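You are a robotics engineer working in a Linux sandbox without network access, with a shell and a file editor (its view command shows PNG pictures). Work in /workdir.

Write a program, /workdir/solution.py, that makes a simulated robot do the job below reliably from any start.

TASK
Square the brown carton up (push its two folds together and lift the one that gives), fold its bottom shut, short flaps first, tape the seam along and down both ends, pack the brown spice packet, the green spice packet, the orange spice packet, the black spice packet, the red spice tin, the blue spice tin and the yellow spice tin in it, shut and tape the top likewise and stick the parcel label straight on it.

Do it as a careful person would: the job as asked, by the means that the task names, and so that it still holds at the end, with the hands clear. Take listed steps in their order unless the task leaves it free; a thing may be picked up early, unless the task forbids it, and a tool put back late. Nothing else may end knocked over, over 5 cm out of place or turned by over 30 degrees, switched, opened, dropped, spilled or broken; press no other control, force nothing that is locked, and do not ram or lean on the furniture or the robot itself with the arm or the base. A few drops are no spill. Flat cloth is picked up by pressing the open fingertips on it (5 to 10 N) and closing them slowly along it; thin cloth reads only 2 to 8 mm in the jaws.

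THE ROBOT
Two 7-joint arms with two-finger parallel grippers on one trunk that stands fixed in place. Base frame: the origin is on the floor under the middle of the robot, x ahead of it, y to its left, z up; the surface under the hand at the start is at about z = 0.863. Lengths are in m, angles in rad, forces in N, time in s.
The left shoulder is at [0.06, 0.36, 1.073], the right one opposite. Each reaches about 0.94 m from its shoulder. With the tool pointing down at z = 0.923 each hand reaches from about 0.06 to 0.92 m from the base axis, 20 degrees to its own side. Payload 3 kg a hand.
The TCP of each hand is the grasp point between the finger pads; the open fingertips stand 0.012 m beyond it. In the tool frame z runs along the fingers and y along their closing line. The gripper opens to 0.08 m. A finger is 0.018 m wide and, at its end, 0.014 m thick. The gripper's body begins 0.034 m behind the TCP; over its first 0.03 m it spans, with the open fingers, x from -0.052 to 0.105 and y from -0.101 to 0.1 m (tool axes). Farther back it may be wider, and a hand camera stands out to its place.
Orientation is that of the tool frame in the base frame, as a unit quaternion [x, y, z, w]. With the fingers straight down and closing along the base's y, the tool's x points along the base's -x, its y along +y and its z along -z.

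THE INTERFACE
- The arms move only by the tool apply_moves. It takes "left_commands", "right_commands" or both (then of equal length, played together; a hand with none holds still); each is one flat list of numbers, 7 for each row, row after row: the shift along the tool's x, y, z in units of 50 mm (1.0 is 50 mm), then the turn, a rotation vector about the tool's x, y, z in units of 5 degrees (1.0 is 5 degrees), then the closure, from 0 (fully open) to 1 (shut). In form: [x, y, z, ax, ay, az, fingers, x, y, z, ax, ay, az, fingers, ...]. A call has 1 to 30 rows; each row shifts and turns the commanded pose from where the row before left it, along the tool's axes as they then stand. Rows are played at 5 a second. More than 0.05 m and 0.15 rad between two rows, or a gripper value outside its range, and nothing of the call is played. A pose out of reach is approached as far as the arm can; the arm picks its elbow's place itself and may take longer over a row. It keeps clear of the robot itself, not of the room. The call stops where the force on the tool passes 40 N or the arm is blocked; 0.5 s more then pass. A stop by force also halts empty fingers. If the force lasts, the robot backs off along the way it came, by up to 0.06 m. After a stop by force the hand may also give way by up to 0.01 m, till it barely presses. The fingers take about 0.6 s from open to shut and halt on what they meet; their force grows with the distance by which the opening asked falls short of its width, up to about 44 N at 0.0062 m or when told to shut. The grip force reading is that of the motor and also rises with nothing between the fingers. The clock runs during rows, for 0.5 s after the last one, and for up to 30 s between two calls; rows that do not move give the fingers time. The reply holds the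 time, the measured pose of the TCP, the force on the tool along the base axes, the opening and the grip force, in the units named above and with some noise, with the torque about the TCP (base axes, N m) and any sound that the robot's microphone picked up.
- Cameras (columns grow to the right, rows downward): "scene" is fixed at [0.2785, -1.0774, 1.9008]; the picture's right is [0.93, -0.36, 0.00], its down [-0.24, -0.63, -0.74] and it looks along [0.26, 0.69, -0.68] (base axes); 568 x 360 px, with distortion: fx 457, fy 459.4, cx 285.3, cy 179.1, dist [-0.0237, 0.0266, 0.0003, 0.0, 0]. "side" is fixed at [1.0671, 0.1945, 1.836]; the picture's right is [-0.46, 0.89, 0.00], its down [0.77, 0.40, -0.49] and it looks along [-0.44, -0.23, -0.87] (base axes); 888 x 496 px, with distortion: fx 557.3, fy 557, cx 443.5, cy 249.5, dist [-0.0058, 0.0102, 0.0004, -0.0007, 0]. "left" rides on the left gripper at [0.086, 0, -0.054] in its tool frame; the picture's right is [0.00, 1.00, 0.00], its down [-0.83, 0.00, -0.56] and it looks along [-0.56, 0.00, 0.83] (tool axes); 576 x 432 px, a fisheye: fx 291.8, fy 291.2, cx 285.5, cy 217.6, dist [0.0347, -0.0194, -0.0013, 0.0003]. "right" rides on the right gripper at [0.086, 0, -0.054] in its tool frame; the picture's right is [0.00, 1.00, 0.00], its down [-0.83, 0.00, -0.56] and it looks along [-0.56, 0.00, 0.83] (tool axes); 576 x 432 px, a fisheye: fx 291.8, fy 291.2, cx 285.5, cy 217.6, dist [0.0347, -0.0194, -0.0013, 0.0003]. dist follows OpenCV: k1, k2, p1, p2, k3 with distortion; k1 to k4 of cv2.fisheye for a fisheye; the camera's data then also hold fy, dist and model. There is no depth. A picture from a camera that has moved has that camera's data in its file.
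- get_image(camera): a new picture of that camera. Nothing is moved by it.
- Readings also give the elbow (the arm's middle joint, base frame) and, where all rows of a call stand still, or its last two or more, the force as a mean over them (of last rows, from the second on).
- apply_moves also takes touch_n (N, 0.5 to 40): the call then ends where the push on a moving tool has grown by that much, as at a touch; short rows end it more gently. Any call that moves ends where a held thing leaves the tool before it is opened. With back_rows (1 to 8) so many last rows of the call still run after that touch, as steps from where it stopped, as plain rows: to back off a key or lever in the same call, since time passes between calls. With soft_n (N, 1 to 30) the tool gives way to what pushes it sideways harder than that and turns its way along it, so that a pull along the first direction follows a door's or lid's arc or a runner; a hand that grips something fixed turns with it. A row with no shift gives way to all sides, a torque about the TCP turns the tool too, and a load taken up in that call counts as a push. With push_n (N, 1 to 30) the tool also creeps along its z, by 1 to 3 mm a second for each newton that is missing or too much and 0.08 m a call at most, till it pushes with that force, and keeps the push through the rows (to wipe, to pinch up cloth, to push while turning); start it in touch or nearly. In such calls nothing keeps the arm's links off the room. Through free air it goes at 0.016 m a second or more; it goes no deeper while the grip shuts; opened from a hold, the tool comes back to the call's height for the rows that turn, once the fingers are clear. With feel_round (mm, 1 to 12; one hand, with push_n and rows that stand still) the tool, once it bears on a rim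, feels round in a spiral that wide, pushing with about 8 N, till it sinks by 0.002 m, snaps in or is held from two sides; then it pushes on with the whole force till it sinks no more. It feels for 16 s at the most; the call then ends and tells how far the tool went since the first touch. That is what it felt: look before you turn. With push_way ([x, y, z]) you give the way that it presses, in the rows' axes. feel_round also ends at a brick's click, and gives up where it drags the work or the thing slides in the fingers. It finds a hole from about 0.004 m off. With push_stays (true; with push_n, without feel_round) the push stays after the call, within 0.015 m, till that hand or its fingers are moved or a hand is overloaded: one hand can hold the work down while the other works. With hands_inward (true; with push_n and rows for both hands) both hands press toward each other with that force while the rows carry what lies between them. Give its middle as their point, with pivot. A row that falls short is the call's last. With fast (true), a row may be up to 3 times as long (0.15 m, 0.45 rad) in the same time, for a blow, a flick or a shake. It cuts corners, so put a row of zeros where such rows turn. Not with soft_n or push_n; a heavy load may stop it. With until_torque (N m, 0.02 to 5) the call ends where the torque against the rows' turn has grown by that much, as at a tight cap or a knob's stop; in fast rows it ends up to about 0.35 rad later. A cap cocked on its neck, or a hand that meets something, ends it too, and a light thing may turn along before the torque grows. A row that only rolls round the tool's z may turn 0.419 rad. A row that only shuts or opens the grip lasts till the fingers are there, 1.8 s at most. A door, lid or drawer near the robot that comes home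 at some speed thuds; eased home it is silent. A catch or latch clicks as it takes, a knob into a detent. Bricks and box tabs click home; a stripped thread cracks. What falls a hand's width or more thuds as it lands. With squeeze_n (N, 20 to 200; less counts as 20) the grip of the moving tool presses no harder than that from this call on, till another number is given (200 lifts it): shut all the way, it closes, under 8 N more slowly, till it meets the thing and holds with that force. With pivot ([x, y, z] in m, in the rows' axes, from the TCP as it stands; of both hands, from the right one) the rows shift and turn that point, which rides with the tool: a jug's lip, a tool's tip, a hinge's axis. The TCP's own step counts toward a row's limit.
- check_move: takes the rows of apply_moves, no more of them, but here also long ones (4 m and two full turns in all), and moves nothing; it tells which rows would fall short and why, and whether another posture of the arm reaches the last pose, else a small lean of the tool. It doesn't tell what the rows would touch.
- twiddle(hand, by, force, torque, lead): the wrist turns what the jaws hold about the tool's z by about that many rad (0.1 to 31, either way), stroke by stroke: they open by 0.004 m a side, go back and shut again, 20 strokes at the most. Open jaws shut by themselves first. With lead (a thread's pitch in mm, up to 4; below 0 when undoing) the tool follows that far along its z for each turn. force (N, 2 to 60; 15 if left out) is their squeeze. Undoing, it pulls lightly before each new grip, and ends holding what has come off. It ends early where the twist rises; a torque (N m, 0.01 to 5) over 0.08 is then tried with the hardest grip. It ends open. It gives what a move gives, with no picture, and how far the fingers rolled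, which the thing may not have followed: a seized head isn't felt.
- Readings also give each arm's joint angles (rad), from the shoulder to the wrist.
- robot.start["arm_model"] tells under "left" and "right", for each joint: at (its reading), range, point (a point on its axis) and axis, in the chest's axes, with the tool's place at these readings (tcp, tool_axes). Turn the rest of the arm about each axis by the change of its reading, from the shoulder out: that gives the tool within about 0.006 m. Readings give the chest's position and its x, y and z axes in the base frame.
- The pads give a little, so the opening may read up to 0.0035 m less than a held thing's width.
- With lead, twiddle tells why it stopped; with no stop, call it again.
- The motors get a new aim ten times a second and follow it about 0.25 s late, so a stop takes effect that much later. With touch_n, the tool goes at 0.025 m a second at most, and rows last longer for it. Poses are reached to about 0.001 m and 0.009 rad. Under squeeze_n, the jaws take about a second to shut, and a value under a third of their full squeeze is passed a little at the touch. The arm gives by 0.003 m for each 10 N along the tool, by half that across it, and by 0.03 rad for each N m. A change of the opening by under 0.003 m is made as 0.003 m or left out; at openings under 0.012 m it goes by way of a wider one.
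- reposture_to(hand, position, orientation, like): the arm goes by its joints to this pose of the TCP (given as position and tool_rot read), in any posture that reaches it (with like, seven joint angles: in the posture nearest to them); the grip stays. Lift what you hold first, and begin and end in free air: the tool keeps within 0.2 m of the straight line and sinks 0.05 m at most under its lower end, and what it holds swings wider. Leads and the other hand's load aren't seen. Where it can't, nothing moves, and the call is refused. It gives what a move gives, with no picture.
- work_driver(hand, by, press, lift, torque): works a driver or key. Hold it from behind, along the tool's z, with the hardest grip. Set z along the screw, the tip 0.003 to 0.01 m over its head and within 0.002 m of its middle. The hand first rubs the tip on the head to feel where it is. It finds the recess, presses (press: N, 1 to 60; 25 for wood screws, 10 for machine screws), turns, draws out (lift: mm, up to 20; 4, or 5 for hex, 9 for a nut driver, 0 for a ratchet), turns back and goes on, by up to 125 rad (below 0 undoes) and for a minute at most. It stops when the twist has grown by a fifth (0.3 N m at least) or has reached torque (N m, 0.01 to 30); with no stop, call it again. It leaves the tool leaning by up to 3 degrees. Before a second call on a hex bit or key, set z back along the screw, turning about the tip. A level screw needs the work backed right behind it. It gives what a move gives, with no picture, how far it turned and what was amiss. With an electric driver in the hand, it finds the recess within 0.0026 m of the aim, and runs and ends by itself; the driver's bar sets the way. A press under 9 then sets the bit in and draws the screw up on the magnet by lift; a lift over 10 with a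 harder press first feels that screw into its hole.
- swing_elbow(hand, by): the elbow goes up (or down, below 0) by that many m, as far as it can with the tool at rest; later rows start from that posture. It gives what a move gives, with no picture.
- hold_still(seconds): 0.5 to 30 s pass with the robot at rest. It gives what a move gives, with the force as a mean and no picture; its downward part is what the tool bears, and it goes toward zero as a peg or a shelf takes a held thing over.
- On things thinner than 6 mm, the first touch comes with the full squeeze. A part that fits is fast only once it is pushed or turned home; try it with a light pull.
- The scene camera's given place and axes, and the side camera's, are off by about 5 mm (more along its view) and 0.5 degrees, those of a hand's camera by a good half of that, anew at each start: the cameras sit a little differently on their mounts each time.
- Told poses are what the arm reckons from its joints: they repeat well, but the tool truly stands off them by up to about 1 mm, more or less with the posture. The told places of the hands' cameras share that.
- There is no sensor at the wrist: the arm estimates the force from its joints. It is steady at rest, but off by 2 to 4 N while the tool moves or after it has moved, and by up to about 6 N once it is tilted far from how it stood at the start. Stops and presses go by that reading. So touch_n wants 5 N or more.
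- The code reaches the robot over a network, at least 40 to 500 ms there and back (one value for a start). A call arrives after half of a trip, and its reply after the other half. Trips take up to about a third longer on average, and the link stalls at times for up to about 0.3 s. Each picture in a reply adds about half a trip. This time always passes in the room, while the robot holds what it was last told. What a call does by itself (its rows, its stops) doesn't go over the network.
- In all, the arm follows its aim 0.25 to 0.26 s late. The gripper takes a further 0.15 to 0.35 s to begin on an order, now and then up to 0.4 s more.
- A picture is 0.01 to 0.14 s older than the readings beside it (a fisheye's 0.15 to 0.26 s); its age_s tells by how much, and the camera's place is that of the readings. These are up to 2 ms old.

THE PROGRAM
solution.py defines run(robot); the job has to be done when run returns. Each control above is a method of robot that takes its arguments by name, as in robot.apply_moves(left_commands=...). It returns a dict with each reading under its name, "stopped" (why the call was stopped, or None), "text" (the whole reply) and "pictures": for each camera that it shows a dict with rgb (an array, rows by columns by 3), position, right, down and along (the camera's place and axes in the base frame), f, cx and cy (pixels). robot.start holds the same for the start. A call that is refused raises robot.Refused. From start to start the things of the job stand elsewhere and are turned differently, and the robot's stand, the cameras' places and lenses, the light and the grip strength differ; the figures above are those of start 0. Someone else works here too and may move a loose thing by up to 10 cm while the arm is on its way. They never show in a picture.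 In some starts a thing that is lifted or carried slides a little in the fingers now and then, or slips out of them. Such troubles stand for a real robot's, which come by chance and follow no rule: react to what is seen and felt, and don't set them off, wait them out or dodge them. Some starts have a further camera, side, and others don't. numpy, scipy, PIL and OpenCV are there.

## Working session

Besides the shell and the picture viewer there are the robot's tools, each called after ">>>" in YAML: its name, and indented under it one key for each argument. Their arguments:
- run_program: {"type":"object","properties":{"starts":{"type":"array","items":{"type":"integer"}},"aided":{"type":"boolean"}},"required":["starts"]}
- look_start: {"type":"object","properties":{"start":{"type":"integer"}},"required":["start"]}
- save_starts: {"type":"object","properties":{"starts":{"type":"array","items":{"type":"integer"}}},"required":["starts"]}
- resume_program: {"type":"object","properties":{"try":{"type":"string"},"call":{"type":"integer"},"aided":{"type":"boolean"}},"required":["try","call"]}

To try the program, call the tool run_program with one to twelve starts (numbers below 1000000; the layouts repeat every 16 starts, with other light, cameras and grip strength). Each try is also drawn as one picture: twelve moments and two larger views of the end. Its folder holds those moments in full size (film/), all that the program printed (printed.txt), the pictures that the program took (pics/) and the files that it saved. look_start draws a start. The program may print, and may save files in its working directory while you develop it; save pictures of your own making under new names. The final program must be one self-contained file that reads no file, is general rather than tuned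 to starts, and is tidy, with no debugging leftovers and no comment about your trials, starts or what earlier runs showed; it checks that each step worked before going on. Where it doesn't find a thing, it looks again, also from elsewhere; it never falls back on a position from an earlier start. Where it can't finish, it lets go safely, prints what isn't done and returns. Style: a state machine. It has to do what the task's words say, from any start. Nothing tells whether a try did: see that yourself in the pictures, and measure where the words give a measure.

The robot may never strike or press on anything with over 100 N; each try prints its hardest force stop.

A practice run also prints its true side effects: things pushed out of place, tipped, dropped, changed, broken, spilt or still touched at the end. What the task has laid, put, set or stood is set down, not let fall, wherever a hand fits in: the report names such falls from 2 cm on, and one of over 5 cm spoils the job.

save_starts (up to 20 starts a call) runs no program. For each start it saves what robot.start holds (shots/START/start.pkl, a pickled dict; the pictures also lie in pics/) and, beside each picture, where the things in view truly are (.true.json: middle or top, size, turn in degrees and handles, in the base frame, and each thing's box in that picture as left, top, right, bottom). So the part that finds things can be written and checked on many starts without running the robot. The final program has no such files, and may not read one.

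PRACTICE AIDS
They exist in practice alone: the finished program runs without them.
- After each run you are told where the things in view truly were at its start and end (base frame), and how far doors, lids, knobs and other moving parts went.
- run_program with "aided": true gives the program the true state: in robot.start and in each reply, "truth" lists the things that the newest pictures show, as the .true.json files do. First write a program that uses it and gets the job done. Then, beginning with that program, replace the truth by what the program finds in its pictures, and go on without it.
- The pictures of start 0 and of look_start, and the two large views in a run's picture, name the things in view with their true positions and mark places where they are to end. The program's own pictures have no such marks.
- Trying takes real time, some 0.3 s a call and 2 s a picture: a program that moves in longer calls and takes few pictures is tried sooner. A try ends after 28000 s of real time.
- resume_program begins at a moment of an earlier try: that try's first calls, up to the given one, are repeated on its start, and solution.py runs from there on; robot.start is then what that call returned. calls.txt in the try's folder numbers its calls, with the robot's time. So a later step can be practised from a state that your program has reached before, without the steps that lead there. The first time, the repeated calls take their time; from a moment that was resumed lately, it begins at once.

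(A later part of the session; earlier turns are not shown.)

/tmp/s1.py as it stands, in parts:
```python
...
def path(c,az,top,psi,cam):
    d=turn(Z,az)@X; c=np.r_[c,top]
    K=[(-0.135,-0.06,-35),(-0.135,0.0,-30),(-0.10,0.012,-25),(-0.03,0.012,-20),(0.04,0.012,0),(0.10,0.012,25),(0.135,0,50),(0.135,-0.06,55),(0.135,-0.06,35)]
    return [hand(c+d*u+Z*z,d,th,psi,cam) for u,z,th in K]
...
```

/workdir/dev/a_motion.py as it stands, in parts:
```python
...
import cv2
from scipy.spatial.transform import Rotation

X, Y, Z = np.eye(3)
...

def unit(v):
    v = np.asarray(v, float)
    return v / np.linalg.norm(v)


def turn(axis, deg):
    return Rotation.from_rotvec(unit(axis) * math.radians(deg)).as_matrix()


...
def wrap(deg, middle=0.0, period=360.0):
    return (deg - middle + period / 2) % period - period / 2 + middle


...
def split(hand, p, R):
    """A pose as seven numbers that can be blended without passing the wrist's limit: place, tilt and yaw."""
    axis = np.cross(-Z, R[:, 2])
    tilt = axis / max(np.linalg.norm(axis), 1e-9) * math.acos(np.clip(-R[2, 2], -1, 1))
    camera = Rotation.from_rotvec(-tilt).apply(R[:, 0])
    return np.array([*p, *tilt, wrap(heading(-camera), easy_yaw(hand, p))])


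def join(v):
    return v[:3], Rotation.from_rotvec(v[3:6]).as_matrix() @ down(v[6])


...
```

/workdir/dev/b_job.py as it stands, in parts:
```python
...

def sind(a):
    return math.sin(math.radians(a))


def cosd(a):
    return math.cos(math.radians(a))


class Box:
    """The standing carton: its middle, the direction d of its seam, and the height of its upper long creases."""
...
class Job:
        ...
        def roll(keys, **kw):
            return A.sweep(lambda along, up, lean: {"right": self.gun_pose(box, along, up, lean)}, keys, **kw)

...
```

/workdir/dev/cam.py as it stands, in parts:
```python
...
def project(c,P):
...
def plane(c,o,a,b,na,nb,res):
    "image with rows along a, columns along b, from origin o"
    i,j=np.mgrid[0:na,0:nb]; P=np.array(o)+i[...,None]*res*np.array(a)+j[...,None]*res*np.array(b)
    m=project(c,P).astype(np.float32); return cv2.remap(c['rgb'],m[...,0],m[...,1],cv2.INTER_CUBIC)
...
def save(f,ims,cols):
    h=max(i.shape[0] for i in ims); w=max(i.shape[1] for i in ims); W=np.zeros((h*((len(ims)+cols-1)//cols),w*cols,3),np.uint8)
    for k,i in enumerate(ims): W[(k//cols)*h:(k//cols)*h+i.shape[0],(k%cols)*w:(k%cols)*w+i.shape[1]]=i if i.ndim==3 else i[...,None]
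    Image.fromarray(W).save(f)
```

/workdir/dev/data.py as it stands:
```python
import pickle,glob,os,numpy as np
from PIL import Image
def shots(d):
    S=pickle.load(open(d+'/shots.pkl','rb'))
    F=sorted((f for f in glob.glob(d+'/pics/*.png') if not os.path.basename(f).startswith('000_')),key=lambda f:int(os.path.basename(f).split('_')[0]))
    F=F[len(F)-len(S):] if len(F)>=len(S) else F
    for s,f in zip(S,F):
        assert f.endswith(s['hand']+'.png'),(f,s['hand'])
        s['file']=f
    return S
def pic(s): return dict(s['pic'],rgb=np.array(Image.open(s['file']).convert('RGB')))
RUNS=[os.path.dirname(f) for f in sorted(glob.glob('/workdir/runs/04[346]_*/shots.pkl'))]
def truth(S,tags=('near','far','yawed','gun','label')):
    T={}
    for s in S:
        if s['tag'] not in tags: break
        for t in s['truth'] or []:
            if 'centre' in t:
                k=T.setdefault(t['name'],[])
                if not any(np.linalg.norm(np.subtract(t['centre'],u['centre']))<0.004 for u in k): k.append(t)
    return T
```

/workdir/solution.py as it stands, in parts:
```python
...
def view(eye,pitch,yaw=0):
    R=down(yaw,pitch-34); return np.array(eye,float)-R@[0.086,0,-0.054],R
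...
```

View /workdir/v/a.png

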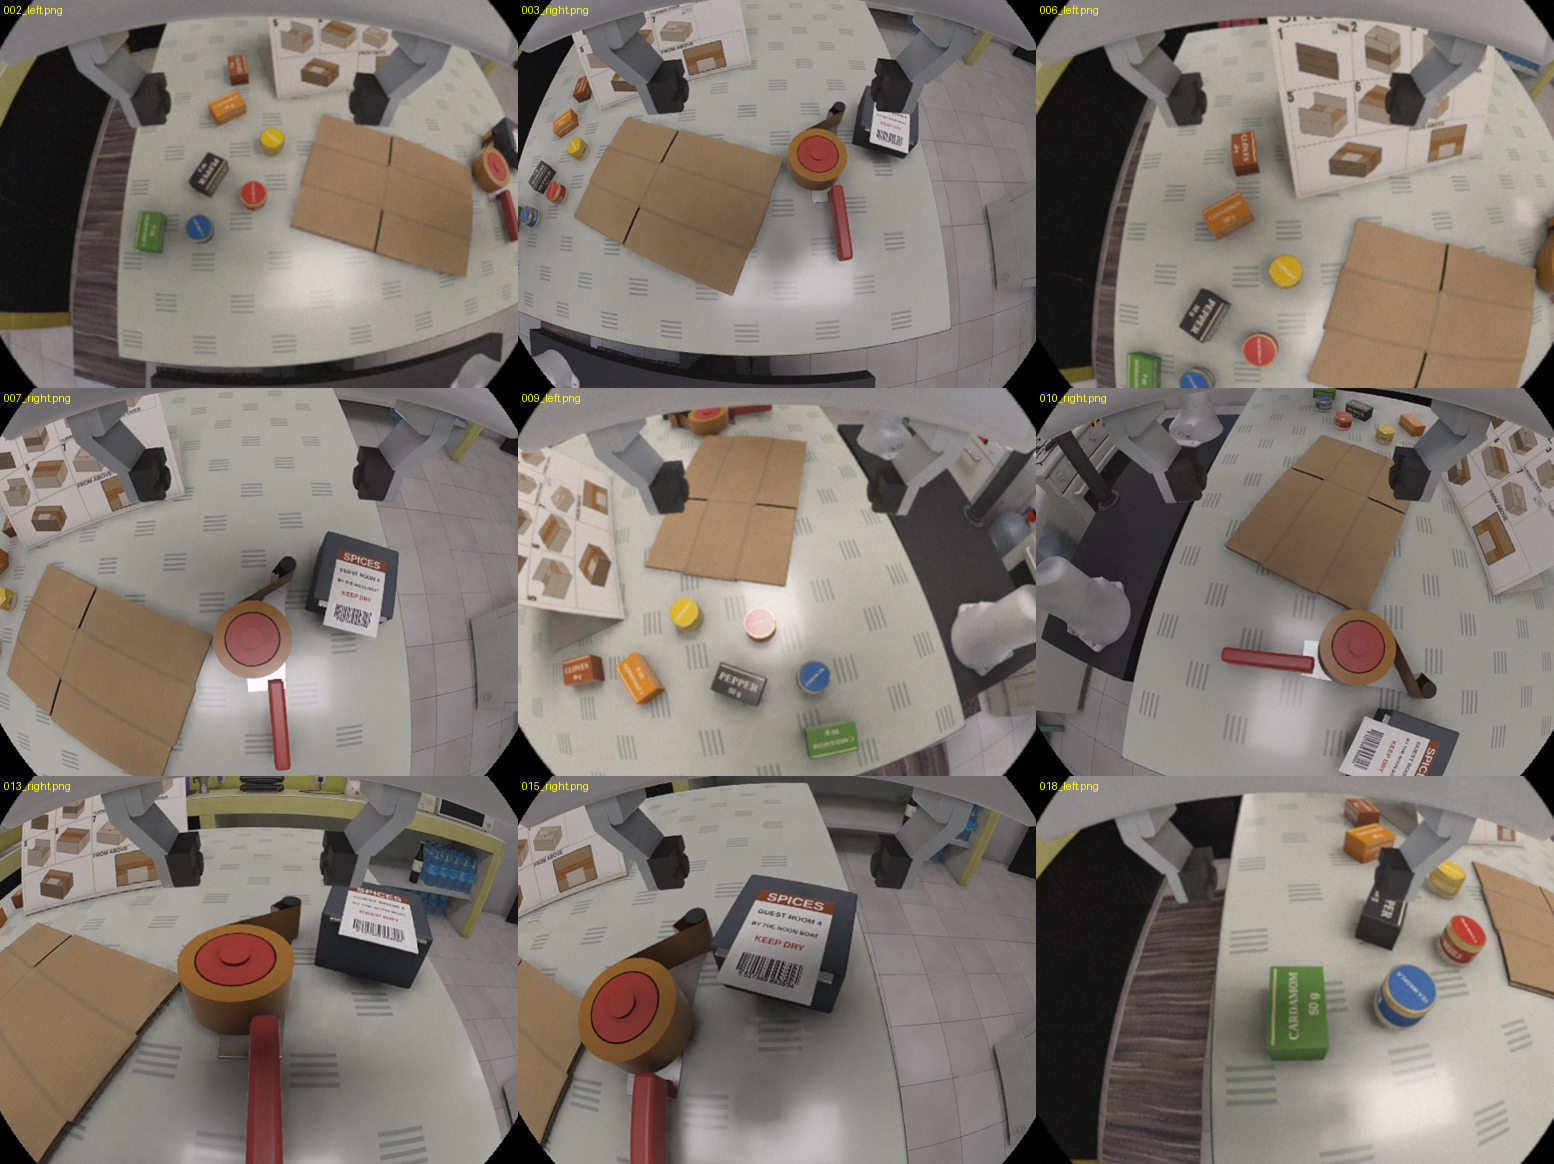

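```bash
cd /workdir && cat > v/stats.py <<'E'
import sys; sys.path.insert(0,'/workdir/dev')
from data import *
import cam, cv2, math
import matplotlib; 
E
python3 -c "import matplotlib" 2>&1 | tail -1
cat > v/stats.py <<'E'
import sys; sys.path.insert(0,'/workdir/dev')
from data import *
import cam, cv2, math
def samp(c,P):
    uv=cam.project(c,P); ok=(uv[:,0]>3)&(uv[:,0]<572)&(uv[:,1]>3)&(uv[:,1]<285)
    return c['rgb'][uv[ok,1].round().astype(int),uv[ok,0].round().astype(int)].astype(float),ok
def Rz(a): a=math.radians(a); return np.array([[math.cos(a),-math.sin(a),0],[math.sin(a),math.cos(a),0],[0,0,1]])
def grid(a,b,n=7): return np.array([(x,y,0) for x in np.linspace(-a,a,n) for y in np.linspace(-b,b,n)])
rows=[]
for d in RUNS:
    S=shots(d); T=truth(S); W={}
    for s in S:
        if s['tag'] not in('near','far','yawed'): continue
        c=pic(s); v,_=samp(c,grid(0.25,0.42,60)+[0.58,-0.08,0.863])
        g=v.mean(1); ch=(v.max(1)-v.min(1))/np.maximum(v.max(1),1); w=np.median(v[(ch<0.22)&(g>np.percentile(g,40))],0)
        W.setdefault(s['hand'],[]).append(w.astype(int).tolist())
        def add(n,P):
            v,ok=samp(c,P)
            if ok.all(): rows.append((n,d[-2:],s['tag'],np.median(v,0)/w))
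        for n in('spice packet','spice tin'):
            for t in T.get(n,[])[:4]: add(n+'%.2f%.2f'%tuple(t['centre'][:2]),(grid(0.028,0.017) if 'packet' in n else grid(0.014,0.014))@Rz(t['yaw']).T+t['centre']+[0,0,0.019])
        t=T['brown carton'][0]; add('carton',(grid(0.1,0.08)+[0.085,0,0])@Rz(t['yaw']).T+t['centre'])
        if 'red tape gun' in T:
            t=T['red tape gun'][0]; G=Rz(t['yaw']); o=t['centre']-G@[0.097,0.017,0]
            add('hub',(grid(0.018,0.018)+[0.1315,0.027,0.026])@G.T+o); add('handle',(grid(0.05,0.004)+[0,0,0.014])@G.T+o)
            add('roll',(np.array([Rz(a)@[0.045,0,0] for a in range(0,360,20)])+[0.1315,0.027,0.025])@G.T+o)
        t=T['parcel label'][0]; add('label',grid(0.03,0.03)@Rz(t['yaw']).T+t['centre'])
    print(d[-2:],W)
def hsv(v):
    h,s,_=cv2.cvtColor(np.float32([[v]]),cv2.COLOR_RGB2HSV)[0,0]; return (h+60)%360-60,s,v.max()
by={}
for n,d,tag,v in rows: by.setdefault((n,d) if 'spice' in n else (n,''),[]).append(v)
cl={}
for (n,d),V in by.items():
    if 'spice' in n:
        b=max(V,key=lambda v:hsv(v)[1]); h,s,val=hsv(b)
        n=('black' if min(v.max() for v in V)<0.5 and s<0.3 else 'green' if h>70 else 'brown' if h<26 else 'orange') if 'packet' in n else ('blue' if h>150 else 'yellow' if h>30 else 'red')
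    cl.setdefault(n,[]).extend(V)
for n,V in cl.items():
    H=np.array([hsv(v) for v in V]); q=np.percentile(H,[0,10,50,90,100],axis=0)
    print('%-7s %3d rgb%s h%s s%s v%s'%(n,len(V),np.median(V,0).round(2),q[:,0].round(),q[:,1].round(2),q[:,2].round(2)))
E
python3 v/stats.py
```

```text
ModuleNotFoundError: No module named 'matplotlib'
16 {'left': [[173, 168, 157], [158, 153, 142]], 'right': [[165, 163, 154], [151, 148, 138]]}
17 {'left': [[199, 199, 189], [193, 193, 182]], 'right': [[169, 166, 159], [163, 160, 153]]}
18 {'left': [[135, 148, 151], [138, 151, 154]], 'right': [[139, 152, 154], [122, 133, 134]]}
19 {'left': [[130, 129, 122], [125, 124, 116]], 'right': [[125, 129, 125], [126, 129, 125]]}
20 {'left': [[107, 109, 107], [109, 110, 107]], 'right': [[130, 141, 145], [113, 122, 125]]}
22 {'left': [[149, 150, 141], [148, 149, 140]], 'right': [[152, 147, 138], [146, 140, 132]]}
24 {'left': [[181, 175, 167], [170, 164, 156]], 'right': [[166, 159, 148], [149, 142, 132]]}
37 {'left': [[139, 151, 156], [154, 166, 171], [131, 141, 146]], 'right': [[142, 151, 154], [137, 146, 148], [131, 139, 142]]}
39 {'left': [[154, 157, 147], [138, 139, 130], [172, 175, 167]], 'right': [[172, 174, 164], [159, 160, 150], [151, 153, 142]]}
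41 {'left': [[173, 179, 176], [173, 179, 176], [174, 179, 176]], 'right': [[159, 164, 163], [161, 165, 163], [156, 160, 159]]}
42 {'left': [[158, 163, 160], [144, 149, 146], [160, 165, 163]], 'right': [[146, 144, 140], [141, 139, 135], [142, 140, 136]]}
43 {'left': [[162, 158, 149], [172, 167, 158], [189, 184, 175]], 'right': [[154, 152, 147], [157, 155, 149], [145, 144, 139]]}
44 {'left': [[127, 132, 131], [134, 139, 136], [149, 155, 154]], 'right': [[143, 151, 148], [142, 149, 146], [152, 159, 157]]}
45 {'left': [[166, 169, 165], [171, 174, 170], [166, 169, 165]], 'right': [[153, 156, 150], [138, 140, 135], [130, 132, 127]]}
46 {'left': [[148, 154, 155]], 'right': [[152, 157, 157]]}
47 {'left': [[144, 139, 135], [134, 130, 126], [158, 153, 149]], 'right': [[130, 136, 136], [126, 132, 132], [133, 139, 139]]}
brown    33 rgb[0.87 0.56 0.42] h[-8. 11. 19. 22. 28.] s[0.1  0.25 0.53 0.62 0.64] v[0.71 0.78 0.87 1.04 1.2 ]
black    30 rgb[0.41 0.4  0.41] h[-59. -32. 235. 262. 298.] s[0.01 0.03 0.05 0.09 0.19] v[0.26 0.34 0.42 0.9  1.48]
red      46 rgb[1.03 0.41 0.39] h[-24.  -5.   2.   4.   8.] s[0.1  0.28 0.62 0.71 0.72] v[0.88 0.94 1.03 1.17 1.44]
blue     44 rgb[0.49 0.65 1.  ] h[216. 217. 220. 228. 236.] s[0.11 0.15 0.51 0.63 0.65] v[0.73 0.92 1.   1.18 1.29]
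yellow   46 rgb[1.19 1.02 0.26] h[32. 42. 47. 49. 51.] s[0.12 0.4  0.78 0.86 0.9 ] v[1.   1.12 1.19 1.3  1.39]
green    37 rgb[0.65 0.85 0.52] h[ 90.  93.  96. 108. 278.] s[0.04 0.08 0.38 0.45 0.48] v[0.58 0.73 0.85 1.05 1.17]
orange   33 rgb[1.12 0.78 0.38] h[ 6. 19. 30. 32. 33.] s[0.13 0.3  0.67 0.72 0.73] v[0.86 1.02 1.12 1.24 1.36]
carton   39 rgb[0.85 0.7  0.56] h[27. 28. 30. 31. 31.] s[0.31 0.32 0.34 0.35 0.35] v[0.79 0.81 0.85 0.89 0.96]
hub      44 rgb[0.92 0.43 0.43] h[-8. -3.  1.  2.  3.] s[0.36 0.41 0.56 0.61 0.64] v[0.62 0.8  0.92 1.01 1.04]
handle   32 rgb[0.93 0.48 0.49] h[-6. -4. -1.  1.  2.] s[0.36 0.38 0.47 0.54 0.59] v[0.8  0.84 0.93 0.98 1.04]
roll     38 rgb[0.89 0.64 0.44] h[16. 24. 28. 31. 32.] s[0.18 0.37 0.49 0.65 0.67] v[0.66 0.8  0.89 0.96 1.05]
label    14 rgb[1.28 1.25 1.29] h[-57. -56. 262. 282. 290.] s[0.02 0.02 0.03 0.04 0.05] v[1.04 1.2  1.29 1.32 1.34]
```

```bash
cd /workdir && cat > v/leaf.py <<'E'
import sys; sys.path.insert(0,'/workdir/dev')
from data import *
import cam, cv2, math
ims=[]
for d,c,yaw in(('044_start19',(0.977,0.035),-96),('046_start41',(0.946,0.042),-91),('046_start37',(0.9,-0.082),-98)):
    S=shots('/workdir/runs/'+d); a=math.radians(yaw); u=np.array([math.cos(a),math.sin(a),0]); f=np.array([-u[1],u[0],0])
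    for s in S[2:4]:
        up=(f*0.0935+np.array([0,0,0.265]))/0.265
        o=np.array([*c,0.863])-0.0965*f+up*0.28-0.25*u
        im=cam.plane(pic(s),o,-up,u,310,500,0.001).copy()
        for k in range(0,500,50): cv2.line(im,(k,0),(k,6),(255,0,0),1); cv2.putText(im,str(k-250),(k,16),0,0.35,(255,0,0))
        for k in range(30,310,50): cv2.line(im,(0,k),(8,k),(255,0,0),1); cv2.putText(im,str(280-k),(9,k+4),0,0.35,(255,0,0))
        ims.append(im)
cam.save('v/a.png',ims,2)
E
python3 v/leaf.py
```

```text
(no output)
```

View /workdir/v/a.png

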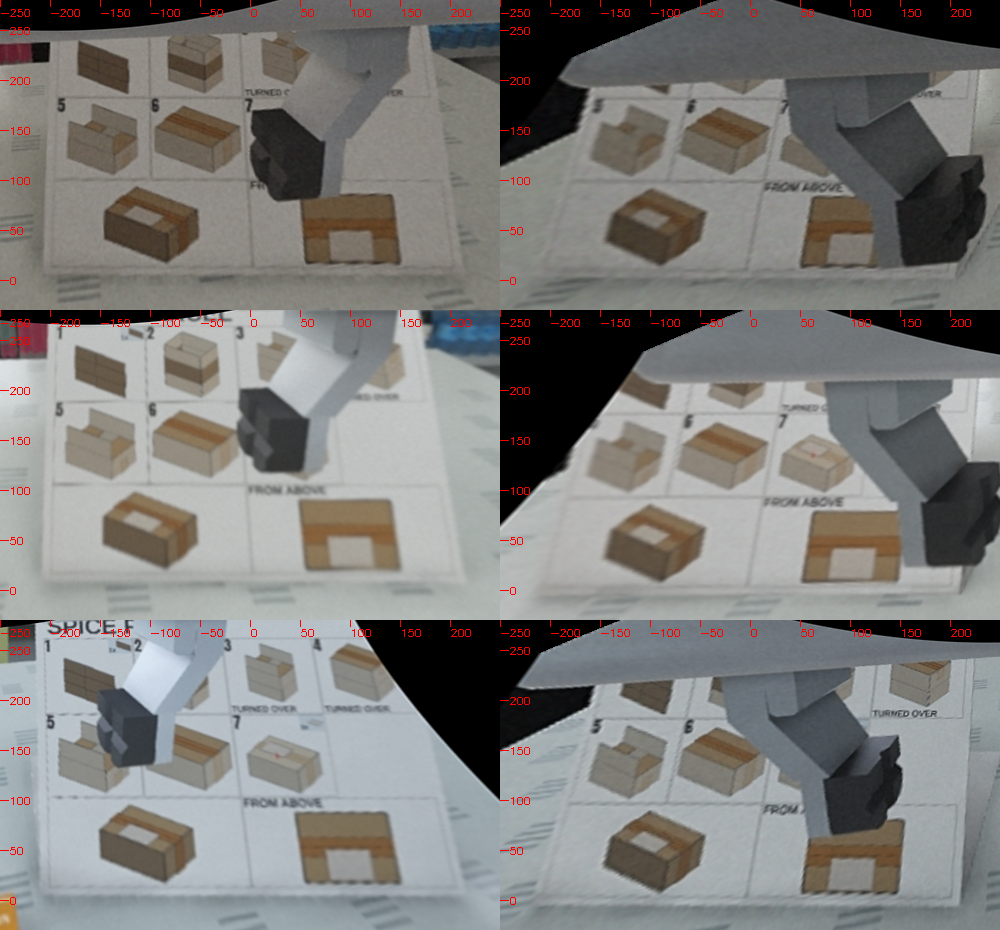

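```bash
cd /workdir && sed -i 's/f\*0.0935/f*0.133/; s/0.0965\*f/0.095*f/' v/leaf.py && python3 v/leaf.py
```

```text
(no output)
```

View /workdir/v/a.png

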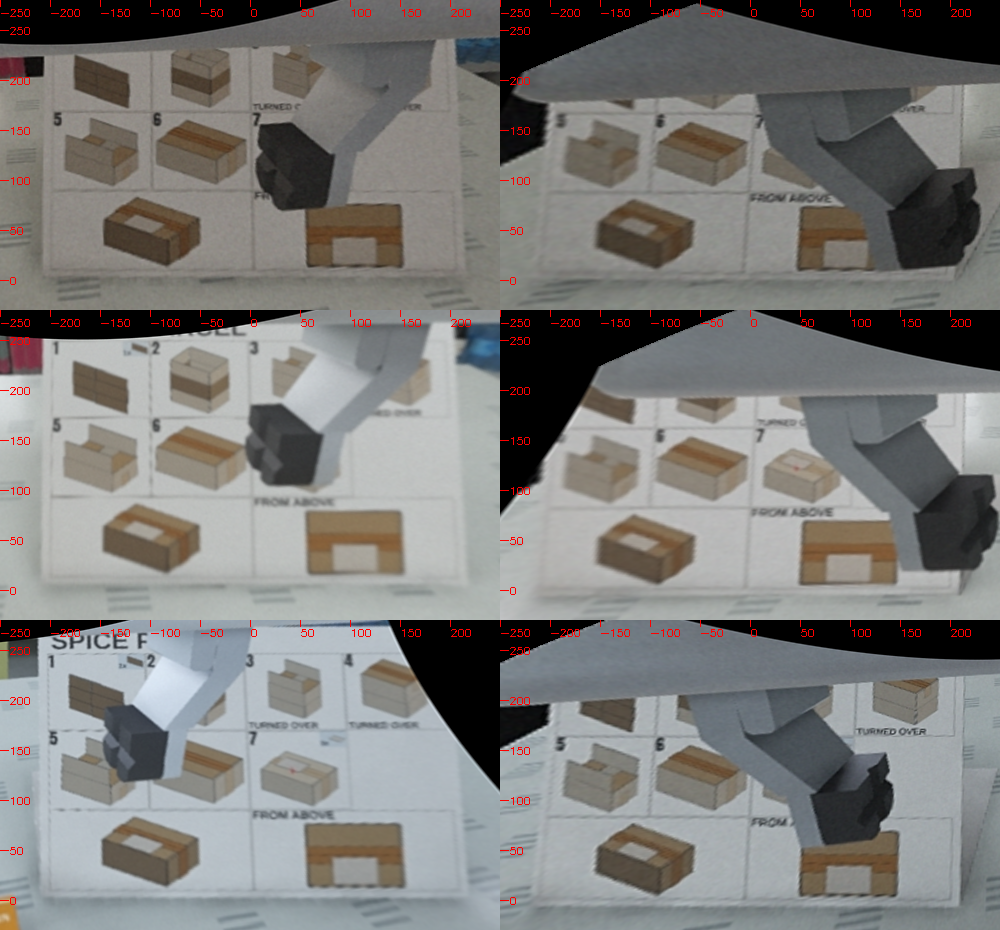

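```bash
cd /workdir
mv dev/b_job.py dev/old_job.txt
cat > dev/b_sight.py <<'E'


# ---------------------------------------------------------------- the shapes of things

TABLE = 0.863
HALF_L, HALF_W, FLAP = 0.122, 0.0875, 0.085
ITEMS = ("brown", "green", "orange", "black", "red", "blue", "yellow")
TINS = ITEMS[4:]


def block(x0, x1, y0, y1, z0, z1):
    return np.array([(x, y, z) for z in (z0, z1) for x in (x0, x1) for y in (y0, y1)], float)


def drum(x, y, r, z0, z1):
    return np.array([(x + r * cosd(a), y + r * sind(a), z) for z in (z0, z1) for a in range(0, 360, 20)])


def drawing(*corners):
    """A drawing on the leaning page of the leaflet, from its corners as (sideways, height)."""
    return np.array([(h / 2, -u, h) for u, h in corners])


# A thing is a list of convex parts, each with its colour, in the thing's own axes and above the table.
SHAPES = {
    **{name: [(name, block(-0.035, 0.035, -0.022, 0.022, 0, 0.038))] for name in ITEMS[:4]},
    **{name: [(name, drum(0, 0, 0.0235, 0.008, 0.039))] for name in TINS},
    "flat": [("card", block(-0.206, 0.206, -0.1355, 0.1355, 0, 0.01))],
    "gun": [("red", drum(0.1315, 0.027, 0.036, 0.054, 0.055)), ("red", block(-0.067, 0.067, -0.011, 0.011, 0.016, 0.042))],
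    "feeder": [("dark", block(-0.054, 0.054, -0.059, 0.059, 0, 0.074))],
    "label": [("print", block(-0.057, 0.057, -0.038, 0.038, 0.075, 0.075))],
    "leaflet": [("ink", drawing((-0.146, 0.055), (-0.113, 0.082), (-0.05, 0.062), (-0.052, 0.035), (-0.085, 0.013), (-0.144, 0.033))),
                ("ink", drawing((0.054, 0.014), (0.054, 0.076), (0.151, 0.076), (0.151, 0.014))),
                ("ink", drawing((-0.097, 0.142), (-0.065, 0.158), (-0.005, 0.14), (-0.006, 0.115), (-0.035, 0.097), (-0.094, 0.118)))],
}


def placed(points, pose):
    """Points of a thing in the base frame, for its pose (x, y, yaw)."""
    c, s = cosd(pose[2]), sind(pose[2])
    return np.asarray(points, float) @ [[c, s, 0], [-s, c, 0], [0, 0, 1]] + [pose[0], pose[1], TABLE]


# ---------------------------------------------------------------- sight

# Hue, its spread, and the saturation from which a colour counts in full.
HUES = {"brown": (19, 5, 0.48), "green": (96, 22, 0.33), "orange": (31, 5, 0.6), "red": (1, 8, 0.48),
        "blue": (220, 20, 0.42), "yellow": (48, 7, 0.68), "card": (29, 10, 0.3), "ink": (26, 14, 0.28)}
CELL = 0.004
AREA = np.stack(np.meshgrid(np.arange(0.15, 1.15, CELL), np.arange(-0.85, 0.65, CELL), [TABLE], indexing="ij"), -1)[:, :, 0]


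def ramp(v, none, full):
    return np.clip((v - none) / (full - none), 0, 1)


class View:
    """A picture of a hand camera, with its colours taken relative to those of the bare table."""

    def __init__(self, picture, opening):
        self.picture = picture
        self.eye = np.array(picture["position"], float)
        self.axes = np.array([picture["right"], picture["down"], picture["along"]], float)
        rgb = cv2.GaussianBlur(np.float32(picture["rgb"]), (0, 0), 0.8)
        row, column = np.indices(rgb.shape[:2]) - np.array([picture["cy"], picture["cx"]])[:, None, None]
        aside = abs(column) - 1180 * opening
        finger = (row > 62) & (aside > -12) & (aside < 62 + 1.1 * (row - 62))
        self.hidden = finger | (row > 150) | (np.hypot(row, column) > 1.07 * picture["f"])
        self.maps, self.plans = {}, {}

        bare = self.sample(rgb, AREA[40:190:3, 70:295:3]).reshape(-1, 3)
        bare = bare[~np.isnan(bare[:, 0])]
        bare = bare[bare.min(1) >= 0.8 * bare.max(1)] if len(bare) > 200 else rgb.reshape(-1, 3)
        white = np.median(bare[bare[:, 1] >= np.median(bare[:, 1])], axis=0)
        self.hue, saturation, self.value = cv2.split(cv2.cvtColor(np.float32(rgb / white), cv2.COLOR_RGB2HSV))
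        self.saturation = saturation * self.value / (self.value + 0.04)

    def sample(self, image, points):
        """What a picture-sized array holds where the points show, and NaN where they don't."""
        x, y, z = np.moveaxis((np.atleast_3d(points.T).T - self.eye) @ self.axes.T, -1, 0)
        c, r = self.picture, np.maximum(np.hypot(x, y), 1e-9)
        angle = np.minimum(np.arctan2(r, z), 1.3)
        scale = angle * np.polyval([*c["dist"][::-1], 1], angle ** 2) / r
        u, v = np.float32(x * scale * c["f"] + c["cx"]), np.float32(y * scale * c["fy"] + c["cy"])
        values = cv2.remap(image, u, v, cv2.INTER_LINEAR, borderMode=cv2.BORDER_REPLICATE)
        values[cv2.remap(self.hidden.view(np.uint8), u, v, cv2.INTER_NEAREST, borderValue=1) > 0] = np.nan
        return values

    def likeness(self, colour):
        """From 0 to 1 for each pixel."""
        if colour not in self.maps:
            if colour in HUES:
                hue, spread, full = HUES[colour]
                like = np.exp(-0.5 * (wrap(self.hue - hue) / spread) ** 2) * ramp(self.saturation, 0.05, full)
                like = like * (ramp(self.saturation, 0.75, 0.5) if colour == "card" else 1)
            elif colour in ("black", "dark"):
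                like = ramp(self.value, 0.75, 0.4) * ramp(self.saturation, 0.45, 0.25)
            elif colour == "pale":
                like = ramp(self.value, 0.35, 0.6) * ramp(self.saturation, 0.28, 0.12)
            else:
                like = 1 - self.likeness("dark")
            self.maps[colour] = np.float32(like)
        return self.maps[colour]

    def contrast(self, colour, corners, reach):
        """Round the outline of a convex part: by how much more of its colour there is just inside than just outside."""
        flat = self.eye + (corners - self.eye) * ((self.eye[2] - TABLE) / np.maximum(self.eye[2] - corners[:, 2:], 0.01))
        hull = flat[cv2.convexHull(np.float32(flat[:, :2]), returnPoints=False)[:, 0]]
        edges = np.roll(hull, -1, axis=0) - hull
        lengths = np.linalg.norm(edges, axis=1) + 1e-9
        ends = np.cumsum(lengths)
        along = (np.arange(90) + 0.5) / 90 * ends[-1]
        k = np.searchsorted(ends, along)
        way = edges[k] / lengths[k, None]
        points = hull[k] + way * (along - ends[k] + lengths[k])[:, None]
        offsets = reach * np.array([-7, -5, -3, -1, 1, 3, 5, 7])[:, None, None] / 8
        values = self.sample(self.likeness(colour), points + offsets * (way[:, [1, 0, 2]] * [1, -1, 0]))
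        steps = values[:4].mean(0) - values[4:].mean(0)
        return steps[~np.isnan(steps)]


def plan(views, colour, height):
    """A map, seen from above, of where a colour shows at some height over the table."""
    for v in views:
        if (colour, height) not in v.plans:
            v.plans[colour, height] = v.sample(v.likeness(colour), AREA + height * Z)
    maps = np.array([v.plans[colour, height] for v in views])
    return np.nansum(maps, axis=0) / np.maximum((~np.isnan(maps)).sum(0), 1).astype(np.float32)


def agreement(views, parts, pose, reach=0.005):
    """How well a thing at that pose explains the pictures: near 1 at best, near 0 where it is not there or not in sight."""
    steps = np.concatenate([v.contrast(colour, placed(corners, pose), reach) for colour, corners in parts for v in views])
    return float(steps.sum() / max(len(steps), 45 * len(parts)))


def refine(views, parts, pose, spread=0.012):
    """The pose near this one that explains the pictures best, and its agreement."""
    size = max(np.ptp(np.vstack([c for _, c in parts])[:, :2], axis=0)) / 2
    for reach in (spread, 0.005):
        simplex = np.vstack([pose, pose + np.diag([reach, reach, math.degrees(reach / size)]) * 0.6])
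        best = minimize(lambda p: -agreement(views, parts, p, reach), pose, method="Nelder-Mead",
                        options={"initial_simplex": simplex, "xatol": 0.1, "fatol": 0.001, "maxfev": 90})
        pose = best.x
    return pose, -best.fun


def search(views, parts, yaws, where, count=3):
    """The best pose for a thing among the cells `where`, and its agreement."""
    scores = []
    for yaw in yaws:
        total = 0
        for colour, corners in parts:
            cells = placed(corners, (0, 0, yaw))[:, 1::-1] / CELL
            n = int(abs(cells).max()) + 6
            inside = cv2.fillConvexPoly(np.zeros((2 * n + 1, 2 * n + 1), np.float32), cv2.convexHull(np.int32(np.round(cells + n))), 1)
            round_it = cv2.dilate(inside, np.ones((7, 7))) - inside
            height = round(float(corners[:, 2].max() if len(corners) > 6 else corners[:, 2].mean()), 3)
            total = total + cv2.filter2D(plan(views, colour, height), -1, inside / inside.sum() - round_it / round_it.sum())
        scores.append(total)
    best, found = np.where(where, np.max(scores, axis=0), -9), []
    for _ in range(count):
        i, j = np.unravel_index(np.argmax(best), best.shape)
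        found.append(refine(views, parts, np.array([*AREA[i, j, :2], yaws[np.argmax([s[i, j] for s in scores])]])))
        best[max(i - 10, 0):i + 11, max(j - 10, 0):j + 11] = -9
    return max(found, key=lambda f: f[1])
E
python3 - <<'E'
s=open('/workdir/dev/a_motion.py').read()
s=s.replace("from scipy.spatial.transform import Rotation\n","from scipy.optimize import minimize\nfrom scipy.spatial.transform import Rotation\n")
s=s.replace('''def unit(v):''','''def sind(a):
    return math.sin(math.radians(a))


def cosd(a):
    return math.cos(math.radians(a))


def unit(v):''')
open('/workdir/dev/a_motion.py','w').write(s)
E
cat > dev/lib.py <<'E'
import glob,sys
sys.path.insert(0,'/workdir/dev')
exec(''.join(open(f).read() for f in sorted(glob.glob('/workdir/dev/[a-y]_*.py'))))
E
cat > v/t1.py <<'E'
exec(open('/workdir/dev/lib.py').read())
import data,time,cam
ims=[]
for d,k in(('046_start43',0),('046_start43',6),('044_start19',2),('046_start44',8)):
    s=data.shots('/workdir/runs/'+d)[k]; c=data.pic(s); t=time.time(); v=View(c,{6:0.05,8:0.07}.get(k,0.08)); print(time.time()-t)
    im=c['rgb'].copy(); im[v.hidden]=im[v.hidden]*0.6+np.array([0,0,100]); ims.append(im[::-1,::-1])
    ims.append((np.dstack([v.likeness('card'),v.likeness('orange'),v.likeness('black')])*255).astype(np.uint8)[::-1,::-1])
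cam.save('v/a.png',[cv2.resize(i,None,fx=0.7,fy=0.7) for i in ims],4)
E
python3 v/t1.py
```

```text
0.0177609920501709
0.013989686965942383
0.009260416030883789
0.008724689483642578
```

View /workdir/v/a.png

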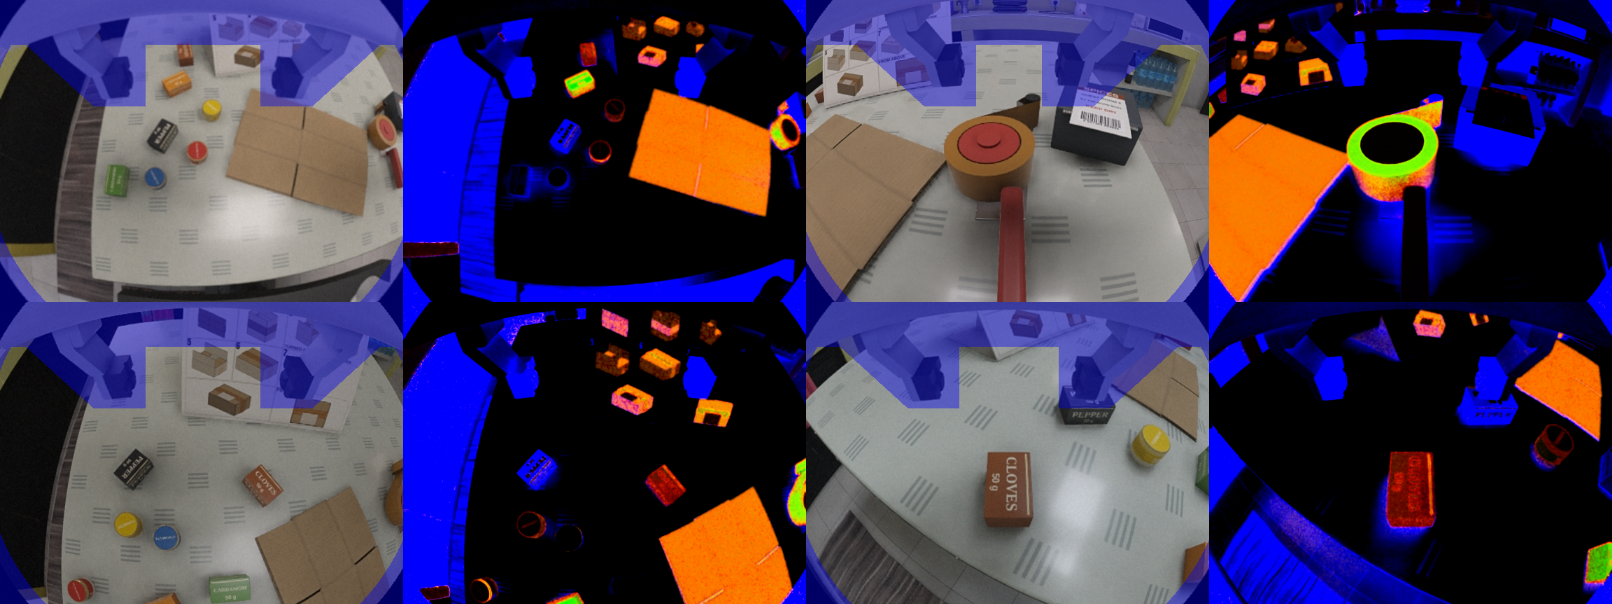

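```bash
cd /workdir && cat > v/t2.py <<'E'
exec(open('/workdir/dev/lib.py').read())
import data,time,cam
def err(p,c,yaw,per=360): return '(%3.0f,%3.0f,%s)'%((p[0]-c[0])*1e3,(p[1]-c[1])*1e3,'%4.1f'%wrap(p[2]-yaw,0,per) if yaw is not None else '')
ALL=np.ones(AREA.shape[:2],bool)
for d in data.RUNS:
    S=data.shots(d); T=data.truth(S); V=[View(data.pic(s),0.08) for s in S if s['tag'] in('near','far')]
    t0=time.time(); o=d[-2:]
    p,a=search(V,SHAPES['flat'],range(0,180,6),ALL,1); c=T['brown carton'][0]; o+=' flat%s%.2f'%(err(p,np.array(c['centre'])+0.085*turn(Z,c['yaw'])@X,c['yaw'],180),a)
    p,a=search(V,SHAPES['gun'],range(0,360,10),ALL)
    if 'red tape gun' in T: c=T['red tape gun'][0]; o+=' gun%s%.2f'%(err(p,np.array(c['centre'])-turn(Z,c['yaw'])@[0.097,0.017,0],c['yaw']),a)
    c=T['parcel label'][0]
    p,a=search(V,[('dark',SHAPES['feeder'][0][1]+0.026*X)]+SHAPES['label'],range(-45,46,10),ALL); o+=' lab%s%.2f'%(err(p,c['centre'],c['yaw']+90),a)
    p,a=search(V,SHAPES['leaflet'],range(-40,41,5),ALL); o+=' leaf(%.3f,%.3f,%.0f)%.2f'%(*p,a)
    o+='\n    '
    for n in ITEMS:
        p,a=search(V,SHAPES[n],[0] if n in TINS else range(0,180,20),ALL)
        c=min(T['spice tin' if n in TINS else 'spice packet'],key=lambda t:np.hypot(*(p[:2]-t['centre'][:2])))
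        o+=' %s%s%.2f'%(n[:3],err(p,c['centre'],None if n in TINS else c['yaw'],180),a)
    print(o,'%.0fs'%(time.time()-t0))
E
python3 v/t2.py
```

```text
16 flat( -4, -2, 0.2)0.45 gun( -2,  2,-0.0)0.43 lab( -1,  4, 0.9)0.28 leaf(0.850,-0.063,21)0.41
     bro( -2,  3, 0.1)0.32 gre( -2,  3, 0.8)0.41 ora( -1,  2, 0.9)0.31 bla(-431,-260,48.0)0.42 red( -4,  4,)0.33 blu( -6,  4,)0.20 yel( -3,  2,)0.43 4s
17 flat(  2, -2,-0.0)0.46 gun(  2,  1,-0.2)0.59 lab(  1,  0, 0.5)0.26 leaf(0.558,-0.372,-13)0.08
     bro(  2, -5,-2.0)0.34 gre(  1,  1,-0.5)0.43 ora(  2, -2,-0.9)0.35 bla(-217,-322,56.5)0.28 red(  3,-583,)0.22 blu(  2, -5,)0.30 yel(  2, -3,)0.37 5s
18 flat( -2, -2, 0.5)0.32 gun( -3, -2, 0.3)0.46 lab( -4,  1,-0.5)0.26 leaf(0.844,-0.133,-2)0.31
     bro( -5, -1,-1.8)0.28 gre( -2, -1, 2.2)0.35 ora( -1, -1, 0.6)0.31 bla(-413, -9,62.9)0.42 red( -2, -1,)0.31 blu( -1, -2,)0.28 yel(  1, -1,)0.38 5s
19 flat( -3,  1,-0.7)0.37 gun(  1, -0, 0.4)0.47 lab(  2,  2,-0.6)0.34 leaf(0.882,0.046,-6)0.36
     bro( -2,  0, 1.8)0.36 gre( -1, -3, 0.2)0.39 ora( -2, -4,-2.2)0.33 bla(-266,104,-28.0)0.37 red( -1, -5,)0.36 blu( -1, -4,)0.34 yel( -1, -3,)0.42 4s
20 flat(  2, -4, 1.0)0.39 gun(  6, -4, 0.4)0.47 lab(  4, -1,-0.1)0.33 leaf(0.895,-0.006,-15)0.45
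     bro(  1, -2, 1.5)0.25 gre( -1, -1, 0.7)0.41 ora(  1, -2, 0.7)0.27 bla(-381,-430,-25.0)0.28 red(  5, -7,)0.26 blu(  5, -8,)0.26 yel( -1, -0,)0.33 5s
22 flat( -2, -1,-0.7)0.39 gun(  2,  1,-0.5)0.49 lab(  4,  1,-0.3)0.32 leaf(0.830,-0.047,2)0.47
     bro( -1, -2, 0.0)0.41 gre( -4, -4,-0.1)0.50 ora( -2, -3, 0.2)0.30 bla(-381,-324,-12.3)0.28 red(  0, -2,)0.26 blu( -4, -3,)0.26 yel( -2, -4,)0.40 5s
24 flat( -4,  2,-0.2)0.32 gun(  2,  2, 0.1)0.47 lab(  1,  1, 0.8)0.31 leaf(0.945,-0.008,9)0.37
     bro( -0, -4,-0.4)0.35 gre( -0, -3, 1.5)0.39 ora(  0, -5,-0.5)0.25 bla(-471,-46,63.6)0.39 red( -2, -6,)0.27 blu( -2, -3,)0.18 yel( -1, -4,)0.39 4s
37 flat( -6, -2, 0.1)0.40 gun( -5, -1,-0.4)0.50 lab( -5, -2,-0.3)0.30 leaf(0.803,-0.067,-7)0.30
     bro( -2, -1,-0.1)0.35 gre( -0,  0,-0.9)0.37 ora(  0, -0,-0.5)0.30 bla(-358,-298,71.3)0.35 red(162,-637,)0.19 blu( -4, -1,)0.32 yel( -1,  0,)0.44 5s
39 flat(  0, -1, 0.0)0.32 gun(  3, -1,-0.1)0.43 lab( -0, -2,-0.5)0.28 leaf(0.858,-0.004,-6)0.32
     bro( -3, -1, 0.9)0.30 gre( -5, -1,-1.0)0.29 ora( -5, -3, 0.4)0.19 bla(-452,-37,60.8)0.42 red( -5, -1,)0.25 blu(  1, -3,)0.30 yel( -4, -2,)0.36 4s
41 flat( -2, -4,-0.2)0.39 gun( -2, -4,-0.1)0.42 lab( -0, -4,-0.7)0.29 leaf(0.855,0.043,-2)0.27
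     bro(  3, -5, 1.0)0.29 gre(  1, -2,-0.5)0.34 ora(  3, -2,-0.2)0.28 bla(-322,-236,17.4)0.29 red( -3, -4,)0.32 blu(  1, -2,)0.30 yel(  1, -2,)0.41 4s
42 flat( -0,  1, 0.7)0.45 gun(  1,  4, 0.4)0.51 lab(270,-108,-56.3)0.03 leaf(0.913,0.040,8)0.41
     bro( -1,  3, 0.6)0.41 gre( -0,  4,-1.7)0.33 ora(  0,  4,-1.3)0.37 bla(-210,-257,25.0)0.38 red( -1,  2,)0.27 blu( -1,  4,)0.35 yel( -1,  3,)0.43 5s
43 flat(  3, -0, 0.2)0.36 gun(  6, -2,-0.5)0.42 lab(  5, -4, 0.4)0.33 leaf(0.851,-0.000,14)0.33
     bro(  1,  2,-0.7)0.26 gre( -1, -0, 0.2)0.50 ora( -1, -0,-0.7)0.30 bla(-391,-739,-61.9)0.64 red(  3, -3,)0.27 blu( -2, -1,)0.30 yel(  1,  1,)0.36 5s
44 flat( -2,  3, 0.6)0.41 gun( -4,  2,-0.3)0.42 lab( -4,  4,-0.2)0.29 leaf(0.838,0.021,-16)0.42
     bro( -2,  1,-0.9)0.41 gre( -3,  0, 0.4)0.52 ora( -5,  0,-0.7)0.39 bla(-285,-320,11.9)0.38 red(122,-472,)0.18 blu( -3, -2,)0.32 yel( -3,  0,)0.42 4s
45 flat(  2, -5, 1.0)0.41 gun(  3, -5, 0.4)0.51 lab(-520,699,-0.5)0.30 leaf(0.950,0.032,-1)0.46
     bro( -1,  1, 0.3)0.35 gre(  0, -3, 0.3)0.33 ora( -2, -1,-0.7)0.36 bla(-176,-599,-5.0)0.65 red( -0, -2,)0.29 blu( -2, -0,)0.32 yel( -0, -2,)0.41 5s
46 flat(  2,-11, 0.9)0.39 lab(343,-57,18.3)0.03 leaf(0.500,-0.136,12)0.11
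     bro(  4, -8, 1.1)0.36 gre(  6, -6, 0.1)0.40 ora( -3, -7,-0.5)0.27 bla(-206,-512,-47.0)0.67 red(  1, -6,)0.24 blu(  0, -7,)0.31 yel( -1, -5,)0.31 3s
47 flat(  0,  1,-0.1)0.39 gun(  3, -2, 0.1)0.47 lab(  2,  1, 0.4)0.24 leaf(0.685,-0.469,34)0.10
     bro( -2, -3,-1.3)0.34 gre( -1, -3,-0.5)0.41 ora( -2, -4, 0.2)0.28 bla(-602,-667,78.0)0.62 red( -4, -4,)0.24 blu( -1, -0,)0.27 yel( -1, -4,)0.41 5s
```

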